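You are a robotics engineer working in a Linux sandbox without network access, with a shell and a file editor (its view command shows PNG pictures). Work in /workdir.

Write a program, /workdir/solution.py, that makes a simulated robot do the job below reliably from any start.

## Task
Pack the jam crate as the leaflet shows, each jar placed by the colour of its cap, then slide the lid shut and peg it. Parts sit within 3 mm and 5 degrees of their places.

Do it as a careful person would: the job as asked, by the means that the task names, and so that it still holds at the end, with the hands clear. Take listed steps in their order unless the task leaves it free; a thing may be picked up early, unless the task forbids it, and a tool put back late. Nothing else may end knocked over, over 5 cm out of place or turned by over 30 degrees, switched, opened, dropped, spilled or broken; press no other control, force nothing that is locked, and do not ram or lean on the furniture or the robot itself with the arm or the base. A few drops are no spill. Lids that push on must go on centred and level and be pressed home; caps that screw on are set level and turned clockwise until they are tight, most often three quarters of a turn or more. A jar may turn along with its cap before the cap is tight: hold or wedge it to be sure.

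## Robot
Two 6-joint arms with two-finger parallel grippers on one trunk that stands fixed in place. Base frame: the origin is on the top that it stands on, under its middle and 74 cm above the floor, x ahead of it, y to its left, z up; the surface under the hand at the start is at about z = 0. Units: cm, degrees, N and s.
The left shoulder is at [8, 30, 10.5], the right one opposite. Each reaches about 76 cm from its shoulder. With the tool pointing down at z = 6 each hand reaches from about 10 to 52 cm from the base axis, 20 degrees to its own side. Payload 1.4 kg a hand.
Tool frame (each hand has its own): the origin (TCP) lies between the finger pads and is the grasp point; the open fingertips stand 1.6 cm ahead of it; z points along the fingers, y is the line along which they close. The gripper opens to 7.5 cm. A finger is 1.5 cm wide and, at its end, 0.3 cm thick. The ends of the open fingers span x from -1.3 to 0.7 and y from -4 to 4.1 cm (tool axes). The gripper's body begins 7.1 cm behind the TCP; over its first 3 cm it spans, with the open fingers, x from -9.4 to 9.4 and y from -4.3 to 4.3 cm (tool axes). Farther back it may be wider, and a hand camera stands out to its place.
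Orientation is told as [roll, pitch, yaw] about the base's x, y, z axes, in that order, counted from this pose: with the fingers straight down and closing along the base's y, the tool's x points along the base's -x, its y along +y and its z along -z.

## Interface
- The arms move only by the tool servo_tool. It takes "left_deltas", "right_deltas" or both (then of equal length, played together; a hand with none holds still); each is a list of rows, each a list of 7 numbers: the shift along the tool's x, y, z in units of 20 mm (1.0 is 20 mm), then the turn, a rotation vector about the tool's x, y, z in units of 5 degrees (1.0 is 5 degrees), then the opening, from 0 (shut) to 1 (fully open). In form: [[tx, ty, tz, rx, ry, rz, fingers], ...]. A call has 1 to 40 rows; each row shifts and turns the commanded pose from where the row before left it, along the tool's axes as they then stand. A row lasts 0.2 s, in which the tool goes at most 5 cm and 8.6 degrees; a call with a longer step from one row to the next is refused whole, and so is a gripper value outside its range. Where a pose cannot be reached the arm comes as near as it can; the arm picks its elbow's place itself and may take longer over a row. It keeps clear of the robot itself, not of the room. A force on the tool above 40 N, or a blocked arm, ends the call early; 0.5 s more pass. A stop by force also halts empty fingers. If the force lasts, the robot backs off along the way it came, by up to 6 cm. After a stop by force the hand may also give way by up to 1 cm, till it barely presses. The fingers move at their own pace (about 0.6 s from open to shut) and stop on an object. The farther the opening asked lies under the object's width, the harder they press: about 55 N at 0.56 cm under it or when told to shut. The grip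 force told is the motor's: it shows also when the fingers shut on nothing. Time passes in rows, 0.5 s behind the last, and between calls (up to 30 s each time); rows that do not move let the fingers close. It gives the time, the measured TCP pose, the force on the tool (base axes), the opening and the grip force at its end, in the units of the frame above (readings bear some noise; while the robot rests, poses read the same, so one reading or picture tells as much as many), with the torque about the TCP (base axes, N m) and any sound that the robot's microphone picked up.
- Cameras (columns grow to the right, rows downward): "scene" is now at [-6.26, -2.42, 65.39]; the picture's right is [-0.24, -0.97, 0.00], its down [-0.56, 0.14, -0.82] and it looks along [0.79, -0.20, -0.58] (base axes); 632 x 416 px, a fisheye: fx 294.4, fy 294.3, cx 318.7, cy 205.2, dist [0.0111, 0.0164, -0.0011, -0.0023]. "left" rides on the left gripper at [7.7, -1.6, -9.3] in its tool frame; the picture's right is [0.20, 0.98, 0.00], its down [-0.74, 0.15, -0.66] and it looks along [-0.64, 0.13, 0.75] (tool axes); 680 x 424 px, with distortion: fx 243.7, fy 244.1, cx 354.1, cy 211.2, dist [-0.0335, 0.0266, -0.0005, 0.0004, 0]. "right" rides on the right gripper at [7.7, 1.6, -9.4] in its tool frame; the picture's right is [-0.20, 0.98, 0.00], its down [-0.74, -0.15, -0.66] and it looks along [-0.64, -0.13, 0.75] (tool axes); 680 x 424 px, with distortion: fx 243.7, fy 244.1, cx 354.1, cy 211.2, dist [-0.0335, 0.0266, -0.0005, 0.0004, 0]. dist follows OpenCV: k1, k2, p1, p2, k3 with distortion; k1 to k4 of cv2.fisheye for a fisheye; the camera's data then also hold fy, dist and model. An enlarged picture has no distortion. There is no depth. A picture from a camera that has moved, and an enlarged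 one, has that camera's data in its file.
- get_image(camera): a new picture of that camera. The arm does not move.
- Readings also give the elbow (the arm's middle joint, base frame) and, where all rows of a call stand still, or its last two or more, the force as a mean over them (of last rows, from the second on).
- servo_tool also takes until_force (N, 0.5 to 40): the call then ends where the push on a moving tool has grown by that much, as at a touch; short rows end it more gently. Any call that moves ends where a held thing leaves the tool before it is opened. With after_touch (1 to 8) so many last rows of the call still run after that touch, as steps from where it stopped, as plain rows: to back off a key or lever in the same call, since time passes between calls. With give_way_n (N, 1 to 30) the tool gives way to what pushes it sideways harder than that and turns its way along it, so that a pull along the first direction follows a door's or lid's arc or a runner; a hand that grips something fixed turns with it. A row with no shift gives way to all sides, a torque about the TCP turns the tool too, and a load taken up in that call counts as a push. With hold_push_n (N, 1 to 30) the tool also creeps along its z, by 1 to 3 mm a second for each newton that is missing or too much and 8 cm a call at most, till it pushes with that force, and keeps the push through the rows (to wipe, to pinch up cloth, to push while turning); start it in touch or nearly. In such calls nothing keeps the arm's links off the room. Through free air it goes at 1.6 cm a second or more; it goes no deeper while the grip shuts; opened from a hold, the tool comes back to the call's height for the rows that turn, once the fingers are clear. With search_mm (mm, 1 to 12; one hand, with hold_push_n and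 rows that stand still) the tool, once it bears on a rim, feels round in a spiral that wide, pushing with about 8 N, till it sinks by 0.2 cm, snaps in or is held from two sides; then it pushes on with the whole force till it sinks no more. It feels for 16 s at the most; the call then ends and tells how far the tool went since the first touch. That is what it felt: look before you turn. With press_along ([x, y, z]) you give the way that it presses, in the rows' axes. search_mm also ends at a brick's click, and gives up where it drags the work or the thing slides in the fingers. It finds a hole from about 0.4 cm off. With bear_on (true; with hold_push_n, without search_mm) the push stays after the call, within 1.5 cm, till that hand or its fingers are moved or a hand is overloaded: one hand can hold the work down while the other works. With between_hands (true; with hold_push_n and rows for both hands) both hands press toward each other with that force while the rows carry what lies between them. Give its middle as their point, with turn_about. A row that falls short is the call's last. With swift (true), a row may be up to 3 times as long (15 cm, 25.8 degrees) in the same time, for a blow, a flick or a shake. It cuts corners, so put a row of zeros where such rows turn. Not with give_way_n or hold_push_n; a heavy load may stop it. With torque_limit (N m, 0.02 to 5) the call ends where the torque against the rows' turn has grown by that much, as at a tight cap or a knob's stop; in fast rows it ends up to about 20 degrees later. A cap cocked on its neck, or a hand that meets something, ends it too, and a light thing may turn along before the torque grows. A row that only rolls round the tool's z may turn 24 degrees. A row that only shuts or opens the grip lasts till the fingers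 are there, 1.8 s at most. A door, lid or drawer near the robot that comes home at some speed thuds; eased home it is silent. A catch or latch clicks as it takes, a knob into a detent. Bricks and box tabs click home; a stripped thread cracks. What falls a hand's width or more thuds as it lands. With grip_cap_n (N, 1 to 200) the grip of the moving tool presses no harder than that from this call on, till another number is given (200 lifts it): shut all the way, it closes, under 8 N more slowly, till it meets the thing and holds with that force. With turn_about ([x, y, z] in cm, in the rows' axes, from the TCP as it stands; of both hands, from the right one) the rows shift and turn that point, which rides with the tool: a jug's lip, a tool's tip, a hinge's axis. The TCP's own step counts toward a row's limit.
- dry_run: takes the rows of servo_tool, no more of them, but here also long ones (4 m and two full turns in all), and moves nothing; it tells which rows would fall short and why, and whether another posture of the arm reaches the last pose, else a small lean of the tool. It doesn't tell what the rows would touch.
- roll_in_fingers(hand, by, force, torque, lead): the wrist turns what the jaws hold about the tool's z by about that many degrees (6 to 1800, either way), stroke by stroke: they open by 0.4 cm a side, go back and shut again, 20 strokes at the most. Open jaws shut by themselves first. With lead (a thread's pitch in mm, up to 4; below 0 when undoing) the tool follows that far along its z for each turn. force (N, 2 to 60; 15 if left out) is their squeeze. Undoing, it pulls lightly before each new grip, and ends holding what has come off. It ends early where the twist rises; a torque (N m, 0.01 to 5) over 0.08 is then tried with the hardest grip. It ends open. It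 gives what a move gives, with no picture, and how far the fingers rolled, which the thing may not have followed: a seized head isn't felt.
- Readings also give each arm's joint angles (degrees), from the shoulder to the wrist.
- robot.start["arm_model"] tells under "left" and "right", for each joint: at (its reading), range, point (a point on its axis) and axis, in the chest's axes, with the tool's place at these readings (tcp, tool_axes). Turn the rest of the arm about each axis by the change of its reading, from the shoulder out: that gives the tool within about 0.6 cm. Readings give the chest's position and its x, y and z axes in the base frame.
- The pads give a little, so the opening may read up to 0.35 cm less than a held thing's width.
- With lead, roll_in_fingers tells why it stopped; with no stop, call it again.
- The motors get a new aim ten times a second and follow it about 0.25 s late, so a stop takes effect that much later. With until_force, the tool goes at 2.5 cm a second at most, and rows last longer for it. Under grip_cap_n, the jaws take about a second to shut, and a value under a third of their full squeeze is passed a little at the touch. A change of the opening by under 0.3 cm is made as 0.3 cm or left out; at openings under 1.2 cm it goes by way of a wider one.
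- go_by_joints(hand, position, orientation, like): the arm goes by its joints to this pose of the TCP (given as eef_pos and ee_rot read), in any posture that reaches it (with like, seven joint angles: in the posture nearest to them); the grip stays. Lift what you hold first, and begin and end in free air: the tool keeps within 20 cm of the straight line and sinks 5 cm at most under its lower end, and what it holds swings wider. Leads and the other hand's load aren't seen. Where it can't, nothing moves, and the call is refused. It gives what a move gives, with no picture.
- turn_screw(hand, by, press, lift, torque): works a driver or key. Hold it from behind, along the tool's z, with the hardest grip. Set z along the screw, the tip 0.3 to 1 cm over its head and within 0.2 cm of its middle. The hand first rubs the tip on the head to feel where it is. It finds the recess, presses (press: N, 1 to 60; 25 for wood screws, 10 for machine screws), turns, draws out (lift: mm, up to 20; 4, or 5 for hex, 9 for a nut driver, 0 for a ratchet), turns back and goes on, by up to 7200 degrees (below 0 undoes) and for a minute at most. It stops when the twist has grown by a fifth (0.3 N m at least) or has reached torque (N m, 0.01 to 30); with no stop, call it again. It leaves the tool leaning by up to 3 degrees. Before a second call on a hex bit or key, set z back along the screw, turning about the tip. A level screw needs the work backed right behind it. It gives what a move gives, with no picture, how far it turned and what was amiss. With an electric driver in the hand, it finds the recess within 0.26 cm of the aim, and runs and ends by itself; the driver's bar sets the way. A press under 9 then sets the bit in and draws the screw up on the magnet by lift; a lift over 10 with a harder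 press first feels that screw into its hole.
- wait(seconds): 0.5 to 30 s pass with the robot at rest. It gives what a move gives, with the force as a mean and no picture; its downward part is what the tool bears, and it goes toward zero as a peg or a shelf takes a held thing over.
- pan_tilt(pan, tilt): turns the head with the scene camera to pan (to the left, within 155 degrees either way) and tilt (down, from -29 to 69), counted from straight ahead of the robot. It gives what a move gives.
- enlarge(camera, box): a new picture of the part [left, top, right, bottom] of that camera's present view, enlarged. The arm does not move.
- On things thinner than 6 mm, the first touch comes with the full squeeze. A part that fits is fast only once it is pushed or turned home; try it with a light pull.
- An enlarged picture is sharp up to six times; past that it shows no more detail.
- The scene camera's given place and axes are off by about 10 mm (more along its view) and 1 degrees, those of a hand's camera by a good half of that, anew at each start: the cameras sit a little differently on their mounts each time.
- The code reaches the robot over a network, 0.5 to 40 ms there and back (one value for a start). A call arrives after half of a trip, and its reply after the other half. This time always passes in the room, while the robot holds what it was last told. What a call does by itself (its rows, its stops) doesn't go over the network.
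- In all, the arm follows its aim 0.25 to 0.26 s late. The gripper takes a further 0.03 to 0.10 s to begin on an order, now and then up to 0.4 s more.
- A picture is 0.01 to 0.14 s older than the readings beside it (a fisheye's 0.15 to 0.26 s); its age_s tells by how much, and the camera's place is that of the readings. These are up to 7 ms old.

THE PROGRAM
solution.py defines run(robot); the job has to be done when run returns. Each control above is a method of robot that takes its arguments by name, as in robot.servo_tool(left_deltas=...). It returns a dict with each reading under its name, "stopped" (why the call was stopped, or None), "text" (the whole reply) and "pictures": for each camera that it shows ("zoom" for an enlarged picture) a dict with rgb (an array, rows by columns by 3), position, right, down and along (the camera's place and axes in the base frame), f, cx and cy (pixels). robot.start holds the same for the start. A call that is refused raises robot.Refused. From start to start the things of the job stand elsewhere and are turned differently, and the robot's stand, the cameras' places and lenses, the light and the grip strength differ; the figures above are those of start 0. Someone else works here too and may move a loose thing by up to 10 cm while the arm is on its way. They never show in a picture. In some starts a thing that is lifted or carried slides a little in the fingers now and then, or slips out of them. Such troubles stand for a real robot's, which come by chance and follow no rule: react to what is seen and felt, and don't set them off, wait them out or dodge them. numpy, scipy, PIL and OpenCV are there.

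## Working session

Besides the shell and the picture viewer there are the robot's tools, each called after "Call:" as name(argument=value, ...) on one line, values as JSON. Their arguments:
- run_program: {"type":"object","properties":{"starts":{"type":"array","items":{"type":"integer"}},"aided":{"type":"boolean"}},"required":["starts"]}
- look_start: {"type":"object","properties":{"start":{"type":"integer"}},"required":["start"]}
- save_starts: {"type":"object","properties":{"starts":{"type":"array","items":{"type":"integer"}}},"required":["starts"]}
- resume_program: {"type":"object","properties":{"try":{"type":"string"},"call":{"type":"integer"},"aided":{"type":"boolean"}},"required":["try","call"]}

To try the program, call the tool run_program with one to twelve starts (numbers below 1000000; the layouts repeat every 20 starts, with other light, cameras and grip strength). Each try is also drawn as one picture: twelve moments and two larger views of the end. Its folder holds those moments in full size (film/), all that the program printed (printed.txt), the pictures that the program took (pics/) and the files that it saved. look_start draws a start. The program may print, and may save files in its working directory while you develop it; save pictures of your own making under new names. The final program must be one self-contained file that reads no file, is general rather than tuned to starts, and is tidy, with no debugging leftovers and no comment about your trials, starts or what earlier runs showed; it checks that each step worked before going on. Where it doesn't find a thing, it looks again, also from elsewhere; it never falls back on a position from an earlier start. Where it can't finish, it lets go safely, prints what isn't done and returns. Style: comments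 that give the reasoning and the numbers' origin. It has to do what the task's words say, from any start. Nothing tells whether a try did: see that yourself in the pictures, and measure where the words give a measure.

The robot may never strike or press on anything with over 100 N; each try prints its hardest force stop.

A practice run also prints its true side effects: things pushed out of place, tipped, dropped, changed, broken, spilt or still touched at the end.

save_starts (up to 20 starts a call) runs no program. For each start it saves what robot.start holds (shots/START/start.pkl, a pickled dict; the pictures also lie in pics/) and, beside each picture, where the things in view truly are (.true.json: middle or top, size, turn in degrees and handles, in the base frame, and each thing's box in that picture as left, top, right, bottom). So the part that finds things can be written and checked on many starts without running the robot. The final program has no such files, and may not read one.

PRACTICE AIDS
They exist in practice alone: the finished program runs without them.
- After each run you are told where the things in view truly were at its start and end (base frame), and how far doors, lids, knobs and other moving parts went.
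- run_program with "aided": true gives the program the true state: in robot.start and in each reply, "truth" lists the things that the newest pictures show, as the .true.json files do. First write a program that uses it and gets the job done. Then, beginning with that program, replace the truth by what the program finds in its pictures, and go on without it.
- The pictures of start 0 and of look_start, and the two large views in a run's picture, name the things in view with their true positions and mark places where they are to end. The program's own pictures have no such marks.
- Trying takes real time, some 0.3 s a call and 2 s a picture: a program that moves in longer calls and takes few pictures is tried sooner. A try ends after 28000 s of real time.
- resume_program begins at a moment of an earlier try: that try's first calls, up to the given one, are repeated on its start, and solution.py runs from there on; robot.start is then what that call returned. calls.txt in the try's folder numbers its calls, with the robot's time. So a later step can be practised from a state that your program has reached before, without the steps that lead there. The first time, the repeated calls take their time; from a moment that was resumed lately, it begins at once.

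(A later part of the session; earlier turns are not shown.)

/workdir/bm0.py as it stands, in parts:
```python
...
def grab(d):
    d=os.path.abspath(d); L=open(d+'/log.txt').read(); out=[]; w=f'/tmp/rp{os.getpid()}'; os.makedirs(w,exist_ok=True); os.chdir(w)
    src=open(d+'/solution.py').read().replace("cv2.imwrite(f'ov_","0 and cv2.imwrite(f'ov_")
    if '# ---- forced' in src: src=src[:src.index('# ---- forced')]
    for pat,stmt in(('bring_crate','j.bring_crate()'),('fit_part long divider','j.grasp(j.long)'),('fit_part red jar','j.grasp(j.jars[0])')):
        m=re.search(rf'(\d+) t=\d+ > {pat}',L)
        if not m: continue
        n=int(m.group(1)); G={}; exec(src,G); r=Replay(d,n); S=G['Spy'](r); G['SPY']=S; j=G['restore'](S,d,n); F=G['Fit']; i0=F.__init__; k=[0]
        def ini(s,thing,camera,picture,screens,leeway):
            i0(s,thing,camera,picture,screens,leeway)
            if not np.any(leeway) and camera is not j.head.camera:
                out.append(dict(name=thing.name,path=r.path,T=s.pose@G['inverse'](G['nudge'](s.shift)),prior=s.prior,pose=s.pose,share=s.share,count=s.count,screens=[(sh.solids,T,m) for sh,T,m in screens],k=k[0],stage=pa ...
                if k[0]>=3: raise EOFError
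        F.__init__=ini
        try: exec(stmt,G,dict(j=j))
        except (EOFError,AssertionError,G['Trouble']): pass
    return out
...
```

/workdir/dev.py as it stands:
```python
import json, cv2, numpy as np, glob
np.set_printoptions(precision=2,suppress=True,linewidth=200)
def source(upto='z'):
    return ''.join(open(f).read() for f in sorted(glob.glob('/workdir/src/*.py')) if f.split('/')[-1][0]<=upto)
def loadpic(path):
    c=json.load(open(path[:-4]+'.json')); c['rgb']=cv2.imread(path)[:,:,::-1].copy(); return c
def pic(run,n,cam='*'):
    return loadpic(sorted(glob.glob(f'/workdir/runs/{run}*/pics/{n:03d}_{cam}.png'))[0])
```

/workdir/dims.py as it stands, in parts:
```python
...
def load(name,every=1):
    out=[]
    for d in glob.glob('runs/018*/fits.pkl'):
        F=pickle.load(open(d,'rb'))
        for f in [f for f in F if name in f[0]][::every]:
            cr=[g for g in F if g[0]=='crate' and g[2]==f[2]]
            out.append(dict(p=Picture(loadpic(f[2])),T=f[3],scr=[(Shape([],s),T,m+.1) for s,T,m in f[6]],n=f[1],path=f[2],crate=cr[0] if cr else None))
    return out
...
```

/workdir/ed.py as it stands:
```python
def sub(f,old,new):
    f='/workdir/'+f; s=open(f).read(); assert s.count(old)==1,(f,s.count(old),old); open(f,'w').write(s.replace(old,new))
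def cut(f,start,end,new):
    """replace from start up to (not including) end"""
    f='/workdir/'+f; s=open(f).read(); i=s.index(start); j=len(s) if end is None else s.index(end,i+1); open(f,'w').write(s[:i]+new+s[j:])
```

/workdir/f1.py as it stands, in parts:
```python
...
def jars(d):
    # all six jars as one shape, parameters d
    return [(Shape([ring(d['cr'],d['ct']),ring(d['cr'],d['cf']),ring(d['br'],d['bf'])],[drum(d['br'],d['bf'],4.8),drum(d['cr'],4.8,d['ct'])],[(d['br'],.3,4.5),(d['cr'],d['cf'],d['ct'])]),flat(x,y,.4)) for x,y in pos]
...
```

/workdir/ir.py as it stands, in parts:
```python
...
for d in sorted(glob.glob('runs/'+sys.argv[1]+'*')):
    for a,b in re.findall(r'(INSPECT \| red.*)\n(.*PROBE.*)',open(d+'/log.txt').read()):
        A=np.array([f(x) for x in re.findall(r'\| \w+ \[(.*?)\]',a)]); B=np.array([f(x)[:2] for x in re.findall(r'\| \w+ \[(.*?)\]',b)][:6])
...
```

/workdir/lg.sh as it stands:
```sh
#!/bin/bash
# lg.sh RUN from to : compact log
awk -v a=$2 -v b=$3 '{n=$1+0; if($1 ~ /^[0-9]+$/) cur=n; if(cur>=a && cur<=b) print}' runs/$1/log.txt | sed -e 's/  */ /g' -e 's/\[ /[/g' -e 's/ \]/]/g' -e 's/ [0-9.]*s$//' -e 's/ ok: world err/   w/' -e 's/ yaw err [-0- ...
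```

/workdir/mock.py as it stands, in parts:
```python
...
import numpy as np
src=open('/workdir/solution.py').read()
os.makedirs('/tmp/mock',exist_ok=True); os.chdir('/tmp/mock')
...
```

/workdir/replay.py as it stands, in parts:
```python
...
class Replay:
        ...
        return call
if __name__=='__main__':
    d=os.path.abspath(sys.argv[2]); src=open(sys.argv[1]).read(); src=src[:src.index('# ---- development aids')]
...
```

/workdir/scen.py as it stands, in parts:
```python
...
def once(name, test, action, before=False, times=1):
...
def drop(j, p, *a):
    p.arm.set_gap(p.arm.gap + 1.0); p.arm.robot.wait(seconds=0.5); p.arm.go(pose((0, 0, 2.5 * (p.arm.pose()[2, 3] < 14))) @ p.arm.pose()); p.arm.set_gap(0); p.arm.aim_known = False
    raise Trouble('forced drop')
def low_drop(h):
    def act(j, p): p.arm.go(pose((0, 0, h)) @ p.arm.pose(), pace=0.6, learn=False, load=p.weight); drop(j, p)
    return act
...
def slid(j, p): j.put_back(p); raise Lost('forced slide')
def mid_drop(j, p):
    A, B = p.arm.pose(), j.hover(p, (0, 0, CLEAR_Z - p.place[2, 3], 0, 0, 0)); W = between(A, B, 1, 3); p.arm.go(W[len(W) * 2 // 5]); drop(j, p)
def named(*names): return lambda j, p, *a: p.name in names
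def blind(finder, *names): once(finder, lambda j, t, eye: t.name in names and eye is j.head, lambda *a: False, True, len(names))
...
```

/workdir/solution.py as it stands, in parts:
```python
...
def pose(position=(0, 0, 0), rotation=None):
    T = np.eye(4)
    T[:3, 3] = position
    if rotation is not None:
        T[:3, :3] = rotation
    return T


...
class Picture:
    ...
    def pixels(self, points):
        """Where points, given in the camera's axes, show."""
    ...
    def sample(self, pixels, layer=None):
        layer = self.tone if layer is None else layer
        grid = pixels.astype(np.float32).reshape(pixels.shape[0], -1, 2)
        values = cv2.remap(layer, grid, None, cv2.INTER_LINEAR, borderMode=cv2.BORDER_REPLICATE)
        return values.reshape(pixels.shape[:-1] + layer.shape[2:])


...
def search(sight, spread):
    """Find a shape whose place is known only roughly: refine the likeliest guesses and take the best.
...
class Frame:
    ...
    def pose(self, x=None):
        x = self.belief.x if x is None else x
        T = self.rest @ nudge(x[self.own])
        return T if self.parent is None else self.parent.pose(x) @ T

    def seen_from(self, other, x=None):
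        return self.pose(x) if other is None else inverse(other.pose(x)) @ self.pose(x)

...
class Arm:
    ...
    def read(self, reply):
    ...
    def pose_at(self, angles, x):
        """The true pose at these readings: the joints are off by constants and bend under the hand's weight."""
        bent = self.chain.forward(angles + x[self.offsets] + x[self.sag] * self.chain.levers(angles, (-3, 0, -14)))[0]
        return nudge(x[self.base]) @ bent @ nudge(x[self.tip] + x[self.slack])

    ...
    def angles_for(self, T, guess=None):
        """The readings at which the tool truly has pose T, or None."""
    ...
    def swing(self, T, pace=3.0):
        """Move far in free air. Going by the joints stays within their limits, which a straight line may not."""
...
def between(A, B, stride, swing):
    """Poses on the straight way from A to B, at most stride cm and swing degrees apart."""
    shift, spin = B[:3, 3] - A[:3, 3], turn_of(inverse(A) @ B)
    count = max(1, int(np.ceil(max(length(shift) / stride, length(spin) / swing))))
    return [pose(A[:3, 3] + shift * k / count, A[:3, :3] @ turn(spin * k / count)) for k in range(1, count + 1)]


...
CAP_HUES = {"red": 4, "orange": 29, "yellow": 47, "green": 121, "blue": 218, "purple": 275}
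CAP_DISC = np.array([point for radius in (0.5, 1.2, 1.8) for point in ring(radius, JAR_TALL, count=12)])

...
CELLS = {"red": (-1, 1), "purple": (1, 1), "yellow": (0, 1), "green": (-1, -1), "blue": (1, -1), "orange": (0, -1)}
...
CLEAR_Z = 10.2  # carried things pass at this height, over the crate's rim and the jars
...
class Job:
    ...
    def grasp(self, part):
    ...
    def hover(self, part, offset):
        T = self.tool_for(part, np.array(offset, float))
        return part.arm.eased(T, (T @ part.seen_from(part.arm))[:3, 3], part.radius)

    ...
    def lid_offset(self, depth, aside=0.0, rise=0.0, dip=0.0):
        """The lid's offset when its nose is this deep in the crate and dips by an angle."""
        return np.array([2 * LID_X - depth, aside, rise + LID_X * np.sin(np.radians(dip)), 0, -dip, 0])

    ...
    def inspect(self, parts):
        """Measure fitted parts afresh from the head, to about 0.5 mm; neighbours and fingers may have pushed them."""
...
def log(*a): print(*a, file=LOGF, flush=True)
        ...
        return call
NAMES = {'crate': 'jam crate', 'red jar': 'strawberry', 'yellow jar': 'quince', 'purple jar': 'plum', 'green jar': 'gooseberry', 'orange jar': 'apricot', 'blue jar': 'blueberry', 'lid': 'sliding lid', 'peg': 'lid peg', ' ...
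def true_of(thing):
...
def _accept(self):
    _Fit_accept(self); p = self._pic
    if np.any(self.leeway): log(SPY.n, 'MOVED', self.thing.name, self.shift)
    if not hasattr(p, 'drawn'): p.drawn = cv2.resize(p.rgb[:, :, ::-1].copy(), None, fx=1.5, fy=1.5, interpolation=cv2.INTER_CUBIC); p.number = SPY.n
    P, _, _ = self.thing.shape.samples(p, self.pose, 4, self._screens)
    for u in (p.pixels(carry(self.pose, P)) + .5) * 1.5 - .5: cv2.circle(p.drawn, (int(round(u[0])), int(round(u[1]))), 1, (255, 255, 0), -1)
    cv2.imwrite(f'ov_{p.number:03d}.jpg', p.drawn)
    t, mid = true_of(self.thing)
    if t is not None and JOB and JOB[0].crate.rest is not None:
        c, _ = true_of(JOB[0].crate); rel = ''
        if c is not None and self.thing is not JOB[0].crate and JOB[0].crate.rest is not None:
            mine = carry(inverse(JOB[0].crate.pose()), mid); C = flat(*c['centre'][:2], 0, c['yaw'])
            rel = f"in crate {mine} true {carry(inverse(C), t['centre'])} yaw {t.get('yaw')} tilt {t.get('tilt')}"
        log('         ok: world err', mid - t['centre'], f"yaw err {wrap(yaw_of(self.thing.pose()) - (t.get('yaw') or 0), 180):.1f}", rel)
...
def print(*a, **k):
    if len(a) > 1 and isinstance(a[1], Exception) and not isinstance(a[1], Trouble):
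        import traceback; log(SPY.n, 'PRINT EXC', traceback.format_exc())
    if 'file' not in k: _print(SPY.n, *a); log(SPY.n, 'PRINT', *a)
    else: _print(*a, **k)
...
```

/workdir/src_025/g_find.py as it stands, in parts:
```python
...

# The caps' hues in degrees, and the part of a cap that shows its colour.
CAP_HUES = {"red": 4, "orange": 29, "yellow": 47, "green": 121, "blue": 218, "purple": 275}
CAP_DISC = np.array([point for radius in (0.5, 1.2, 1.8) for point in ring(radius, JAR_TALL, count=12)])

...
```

View /workdir/m.png

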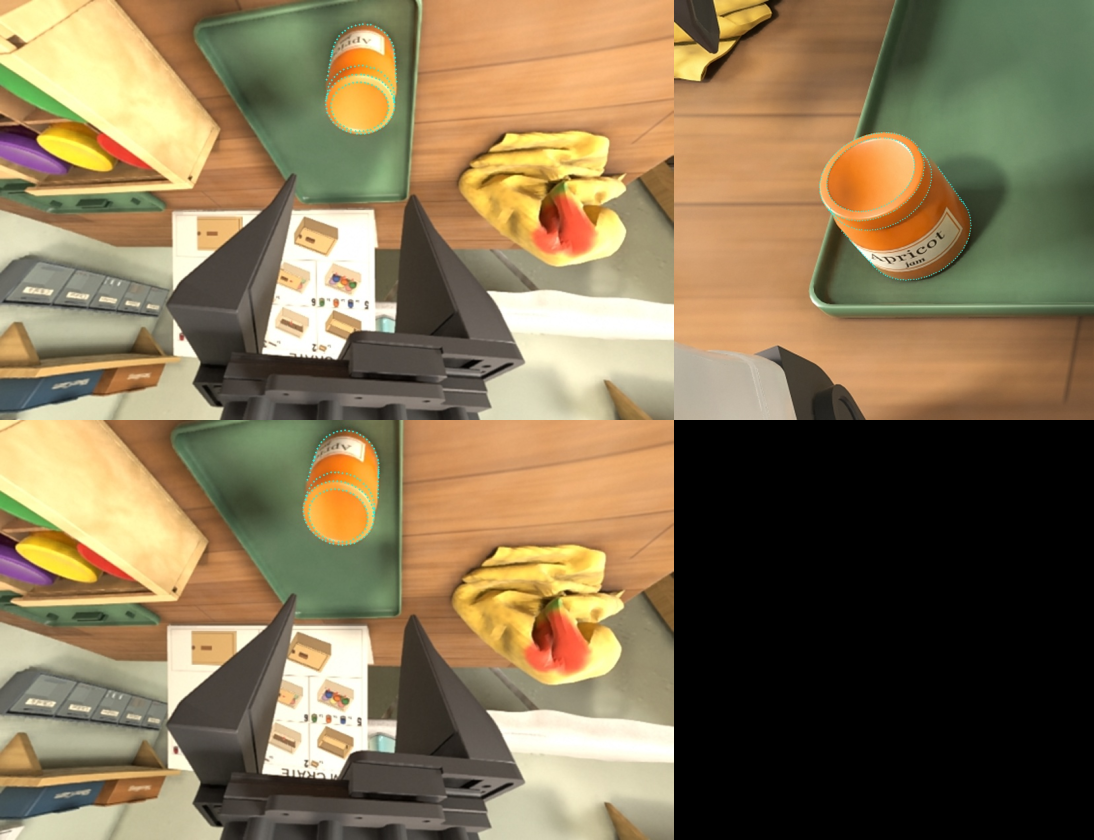

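```bash
cd /workdir; cat > hue.py <<'EOF'
"""cap colours in recorded pictures, by the truth"""
from replay import *
from dev import source
import cv2,re,collections
G={}; exec(source('g'),G)
JAM=dict(red='strawberry',yellow='quince',purple='plum',green='gooseberry',orange='apricot',blue='blueberry')
from multiprocessing import Pool
def grab(d):
    d=os.path.abspath(d); L=open(d+'/log.txt').read(); out=[]; w=f'/tmp/rp{os.getpid()}'; os.makedirs(w,exist_ok=True); os.chdir(w)
    src=open(d+'/solution.py').read().replace("cv2.imwrite(f'ov_","0 and cv2.imwrite(f'ov_")
    if '# ---- forced' in src: src=src[:src.index('# ---- forced')]
    G={}; exec(src,G); 
    def hook(self,jar,camera,picture):
        if jar in self.jars:
            pts=np.vstack([G['CAP_DISC']]); px=picture.pixels(G['carry'](jar.seen_from(camera),pts)); out.append((d[-11:],jar.colour,'head' if camera is self.head.camera else 'hand',picture.sample(px[None],picture.rgb.astype(np.float32))[0]))
        return True
    G['Job'].cap_fits=hook
    for pat,stmt in[(f'fit_part {c} jar',f'j.grasp(j.jars[{i}])') for i,c in enumerate(G['CELLS']) if c in('red','orange','yellow')]+[('inspect \n.*\n.*\n.*cap','j.inspect(j.jars)')]:
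        m=re.search(rf'(\d+) t=\d+ > {pat}',L) or re.search(r'(\d+) t=\d+ > inspect \n(.*\n){1,6}.*cap',L)
        if not m: continue
        n=int(m.group(1)); r=Replay(d,n); S=G['Spy'](r); G['SPY']=S; G['JOB'].clear(); j=G['restore'](S,d,n); k=len(out)
        go=G['Arm'].go
        if 'grasp' in stmt:
            def stop(*a,**kw):
                if len(out)>k: raise EOFError
                return go(*a,**kw)
            G['Arm'].go=stop
        try: exec(stmt,G,dict(j=j))
        except (EOFError,AssertionError,G['Trouble']): pass
        G['Arm'].go=go
    return out
if __name__=='__main__':
    with Pool(2) as P: O=sum(P.map(grab,sorted(glob.glob('/workdir/runs/02[245]_*'))),[])
    pickle.dump(O,open('/workdir/hue.pkl','wb'))
EOF
time OMP_NUM_THREADS=1 python3 hue.py; cat > hue2.py <<'EOF'
import pickle,cv2,numpy as np,collections
np.set_printoptions(precision=0,suppress=True,linewidth=200)
O=pickle.load(open('hue.pkl','rb')); C=collections.defaultdict(list)
for d,c,cam,rgb in O:
    h=cv2.cvtColor(rgb[None]/255,cv2.COLOR_RGB2HSV)[0]; C[c,cam].append((np.median((h[:,0]+30)%360-30),100*np.median(h[:,1]),100*(rgb.max(1)>250).mean(),*np.median(rgb,0)))
for k in sorted(C):
    A=np.array(C[k]); A=A[np.argsort(A[:,0])]; print(k,len(A),'hue',np.percentile(A[:,0],[0,10,50,90,100]),'sat',np.percentile(A[:,1],[0,10,50]),'clip',np.percentile(A[:,2],[50,90,100]),'| lo',A[0,2:],'hi',A[-1,2:])
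EOF
python3 hue2.py
```

```text
('blue', 'head') 35 hue [214. 215. 216. 217. 217.] sat [61. 63. 66.] clip [ 0.  0. 13.] | lo [  0.  68. 119. 187.] hi [  0.  69. 121. 204.]
('green', 'head') 35 hue [109. 112. 116. 123. 124.] sat [50. 51. 53.] clip [0. 0. 3.] | lo [  0.  93. 171.  77.] hi [  0.  68. 145.  74.]
('orange', 'hand') 35 hue [26. 27. 28. 30. 39.] sat [70. 76. 85.] clip [ 5. 90. 97.] | lo [ 15. 240. 122.  30.] hi [ 95. 255. 193.  77.]
('orange', 'head') 35 hue [27. 28. 30. 33. 35.] sat [56. 61. 75.] clip [ 59. 100. 100.] | lo [  3. 246. 135.  45.] hi [100. 255. 181.  79.]
('purple', 'head') 35 hue [274. 276. 284. 293. 296.] sat [49. 50. 52.] clip [0. 0. 0.] | lo [  0. 118.  69. 155.] hi [  0. 152.  78. 158.]
('red', 'hand') 35 hue [4. 4. 4. 5. 6.] sat [75. 78. 81.] clip [0. 0. 5.] | lo [  0. 198.  51.  41.] hi [  0. 167.  42.  29.]
('red', 'head') 35 hue [4. 4. 5. 5. 6.] sat [78. 79. 81.] clip [ 0. 20. 90.] | lo [  0. 179.  48.  39.] hi [  0. 205.  53.  36.]
('yellow', 'hand') 35 hue [45. 46. 50. 56. 60.] sat [55. 64. 78.] clip [ 38. 100. 100.] | lo [  5. 244. 191.  36.] hi [100. 255. 255.  81.]
('yellow', 'head') 35 hue [45. 48. 51. 57. 60.] sat [48. 56. 72.] clip [ 38. 100. 100.] | lo [  3. 243. 196.  50.] hi [100. 255. 255. 117.]
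real	3m5.888s
user	5m30.428s
sys	0m5.637s
```

```bash
cd /workdir; python3 - <<'EOF'
from ed import *
sub('src/g_find.py','''# The caps' hues in degrees, and the part of a cap that shows its colour.
CAP_HUES = {"red": 4, "orange": 29, "yellow": 47, "green": 121, "blue": 218, "purple": 275}
''','''# The caps' hues in degrees. Strong light clips the red channel and so raises those of orange (27) and yellow (46)
# by up to 13; they are given half way.
CAP_HUES = {"red": 4, "orange": 32, "yellow": 53, "green": 117, "blue": 216, "purple": 284}
''')
EOF
./lg.sh 025_start66 388 402 | grep -v "^   w\|fit crate" | cut -c1-150; ./lg.sh 025_start64 400 406 | grep -v "^   w\|fit crate" | cut -c1-150; for s in 61; do grep -A1 "fit green jar\|fit blue jar" runs/025_start$s/log.txt | awk '/ fit /{n=$1; nm=$3} /ok:/{print n,nm,$0}' | awk '($1>=264&&$1<=282)||($1>=323&&$1<=340)' | sed 's/  */ /g; s/ok: world err.*in crate/ /' | cut -c1-120; done
```

```text
 391 fit lid share 0.98 n 156 odd 13.7 shift [-0.06 0.06 -0.14 0.77 -0.22 0.]
 392 go right [27.06 -24.62 7.32] miss [0.09 0.07 -0.18] [-0.15 0.15 0.17] F [3.7 -1.1 3.1] gap 3.99
 393 fit lid share 0.94 n 227 odd 4.7 shift [-0.02 0.06 0.01 -0.38 0.11 0.1]
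 394 go right [27.06 -24.61 4.32] miss [-0.01 -0.09 -0.09] [-0.04 0.38 -0.05] F [0.1 0.6 1.8] gap 3.99
 395 fit lid share 0.92 n 301 odd 4.9 shift [0.1 0.07 0.03 0.11 0.18 -0.17]
 396 t=561 > lift lid
 397 go right [27.02 -24.67 6.81] miss [0.04 -0.05 -0.] [-0.06 -0.18 0.04] F [0.3 0.9 -3.2] gap 1.52
 398 go right [27.06 -24.72 12.63] miss [-0.06 0.01 0.03] [0.17 -0.46 -0.06] F [-1.5 0.9 -4.] gap 1.52
 399 fit lid share 0.89 n 280 odd 90.6 shift [0.14 -0.02 -0.44 0.29 -3.15 -0.24]
 399 fit lid share 0.89 n 280 odd 2.0 shift [0.14 -0.02 -0.45 0.26 -3.26 -0.24] LOOSE
399 MOVED lid [0.14 -0.02 -0.45 0.26 -3.26 -0.24]
 399 t=564 > bring lid
 401 fit lid share 0.89 n 280 odd 0.2 shift [0.01 -0.01 0.01 0.05 0.02 -0.]
 402 fit lid share 0.99 n 201 odd 4.2 shift [0.07 0.06 -0.15 -0.3 -0.14 -0.1]
 402 t=567 > try_grooves lid
 402 t=567 > line_up lid 0.08
 400 fit lid share 1.00 n 118 odd 1.2 shift [-0. -0. 0.09 0.04 -0.04 0.1]
 401 go right [23.21 -1.08 10.39] miss [0.03 -0.18 -0.03] [-0.03 -0. -0.01] F [-1.8 -4.8 -2.6] gap 1.53
 402 fit lid share 0.83 n 138 odd 0.2 shift [-0. 0.01 -0. 0.03 -0. -0.05]
 403 fit lid share 1.00 n 98 odd 1.6 shift [0.02 -0.05 0.06 -0.14 0.03 0.13]
 404 go right [23.14 0.28 10.38] miss [-0.02 -0.28 -0.03] [-0.2 0.07 -0.04] F [-0.5 -4.4 -2.8] gap 1.53
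 405 fit lid share 0.73 n 113 odd 7.3 shift [0.06 0.02 0.04 0.13 -0.28 -0.32]
 405 fit lid share 0.83 n 120 odd 7.7 shift [0.12 0.03 0.2 0.76 -1.24 -0.35] LOOSE
405 MOVED lid [0.12 0.03 0.2 0.76 -1.24 -0.35]
 406 fit lid share 1.00 n 49 odd 14.2 shift [-0.08 -0.16 -0.06 -0.01 0.43 0.03]
 406 t=569 > let_go lid
264 green   [-19.22 18.45 3.7 ] true [-19.16 18.54 3.8 ] yaw -83.0 tilt 0
277 green   [-19.51 17.76 3.53] true [-19.43 17.73 3.8 ] yaw -90.0 tilt 0
278 blue   [-27.71 9.34 3.73] true [-27.65 9.44 3.8 ] yaw -55.0 tilt 0
323 blue   [-27.67 9.4 3.74] true [-27.65 9.44 3.8 ] yaw -55.0 tilt 0
336 blue   [-27.54 9.35 3.58] true [-27.44 9.35 3.8 ] yaw -58.0 tilt 0
```

```bash
cd /workdir
python3 - <<'EOF'
from ed import *
sub('scen.py','''def mid_drop(j, p):
    A, B = p.arm.pose(), j.hover(p, (0, 0, CLEAR_Z - p.place[2, 3], 0, 0, 0)); W = between(A, B, 1, 3); p.arm.go(W[len(W) * 2 // 5]); drop(j, p)
''','''def mid_drop(share):
    def act(j, p):
        arm = p.arm; goal = arm.angles_for(j.hover(p, j.lid_offset(-2.0, rise=2.0) if p is j.lid else (0, 0, CLEAR_Z - p.place[2, 3], 0, 0, 0)))
        arm.swing(arm.pose_at(arm.angles + share * (goal - arm.angles), j.belief.x)); drop(j, p)
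    return act
''')
EOF
cat > scen.txt <<'EOF'
JARS = [c + ' jar' for c in CELLS]
if n == 0: once('lift', named('lid'), drop); [once('lift', named(c), drop) for c in JARS]
if n == 1: once('lift', named('lid'), low_drop(4.5), True); [once('lift', named(c), drop) for c in JARS]
if n == 2: once('bring', named('lid'), mid_drop(0.5), True)
if n == 3: once('bring', named('lid'), drop)
if n == 4: once('bring', named('red jar'), mid_drop(0.2), True); once('bring', named('purple jar'), mid_drop(0.2), True); once('bring', named('yellow jar'), mid_drop(0.2), True)
if n == 5: once('bring', named('red jar'), mid_drop(0.45), True); once('bring', named('purple jar'), mid_drop(0.45), True); once('bring', named('yellow jar'), mid_drop(0.45), True)
if n == 6: once('bring', named('red jar'), mid_drop(0.7), True); once('bring', named('purple jar'), mid_drop(0.7), True)
if n == 7: once('bring', named('purple jar'), mid_drop(0.35), True); once('bring', named('green jar'), mid_drop(0.5), True); once('bring', named('blue jar'), mid_drop(0.3), True)
if n == 8: once('bring', named('yellow jar'), mid_drop(0.85), True); once('bring', named('blue jar'), mid_drop(0.85), True)
if n == 9: [once('bring', named(c), drop) for c in JARS]
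if n == 10: once('bring', named('green jar'), mid_drop(0.15), True); once('bring', named('orange jar'), mid_drop(0.6), True)
if n == 11: once('bring', named('green jar'), mid_drop(0.8), True); once('bring', named('lid'), mid_drop(0.2), True)
EOF
cat src/*.py debug.py scen.py > solution.py; python3 -m py_compile solution.py && echo ok
```

```text
ok
```

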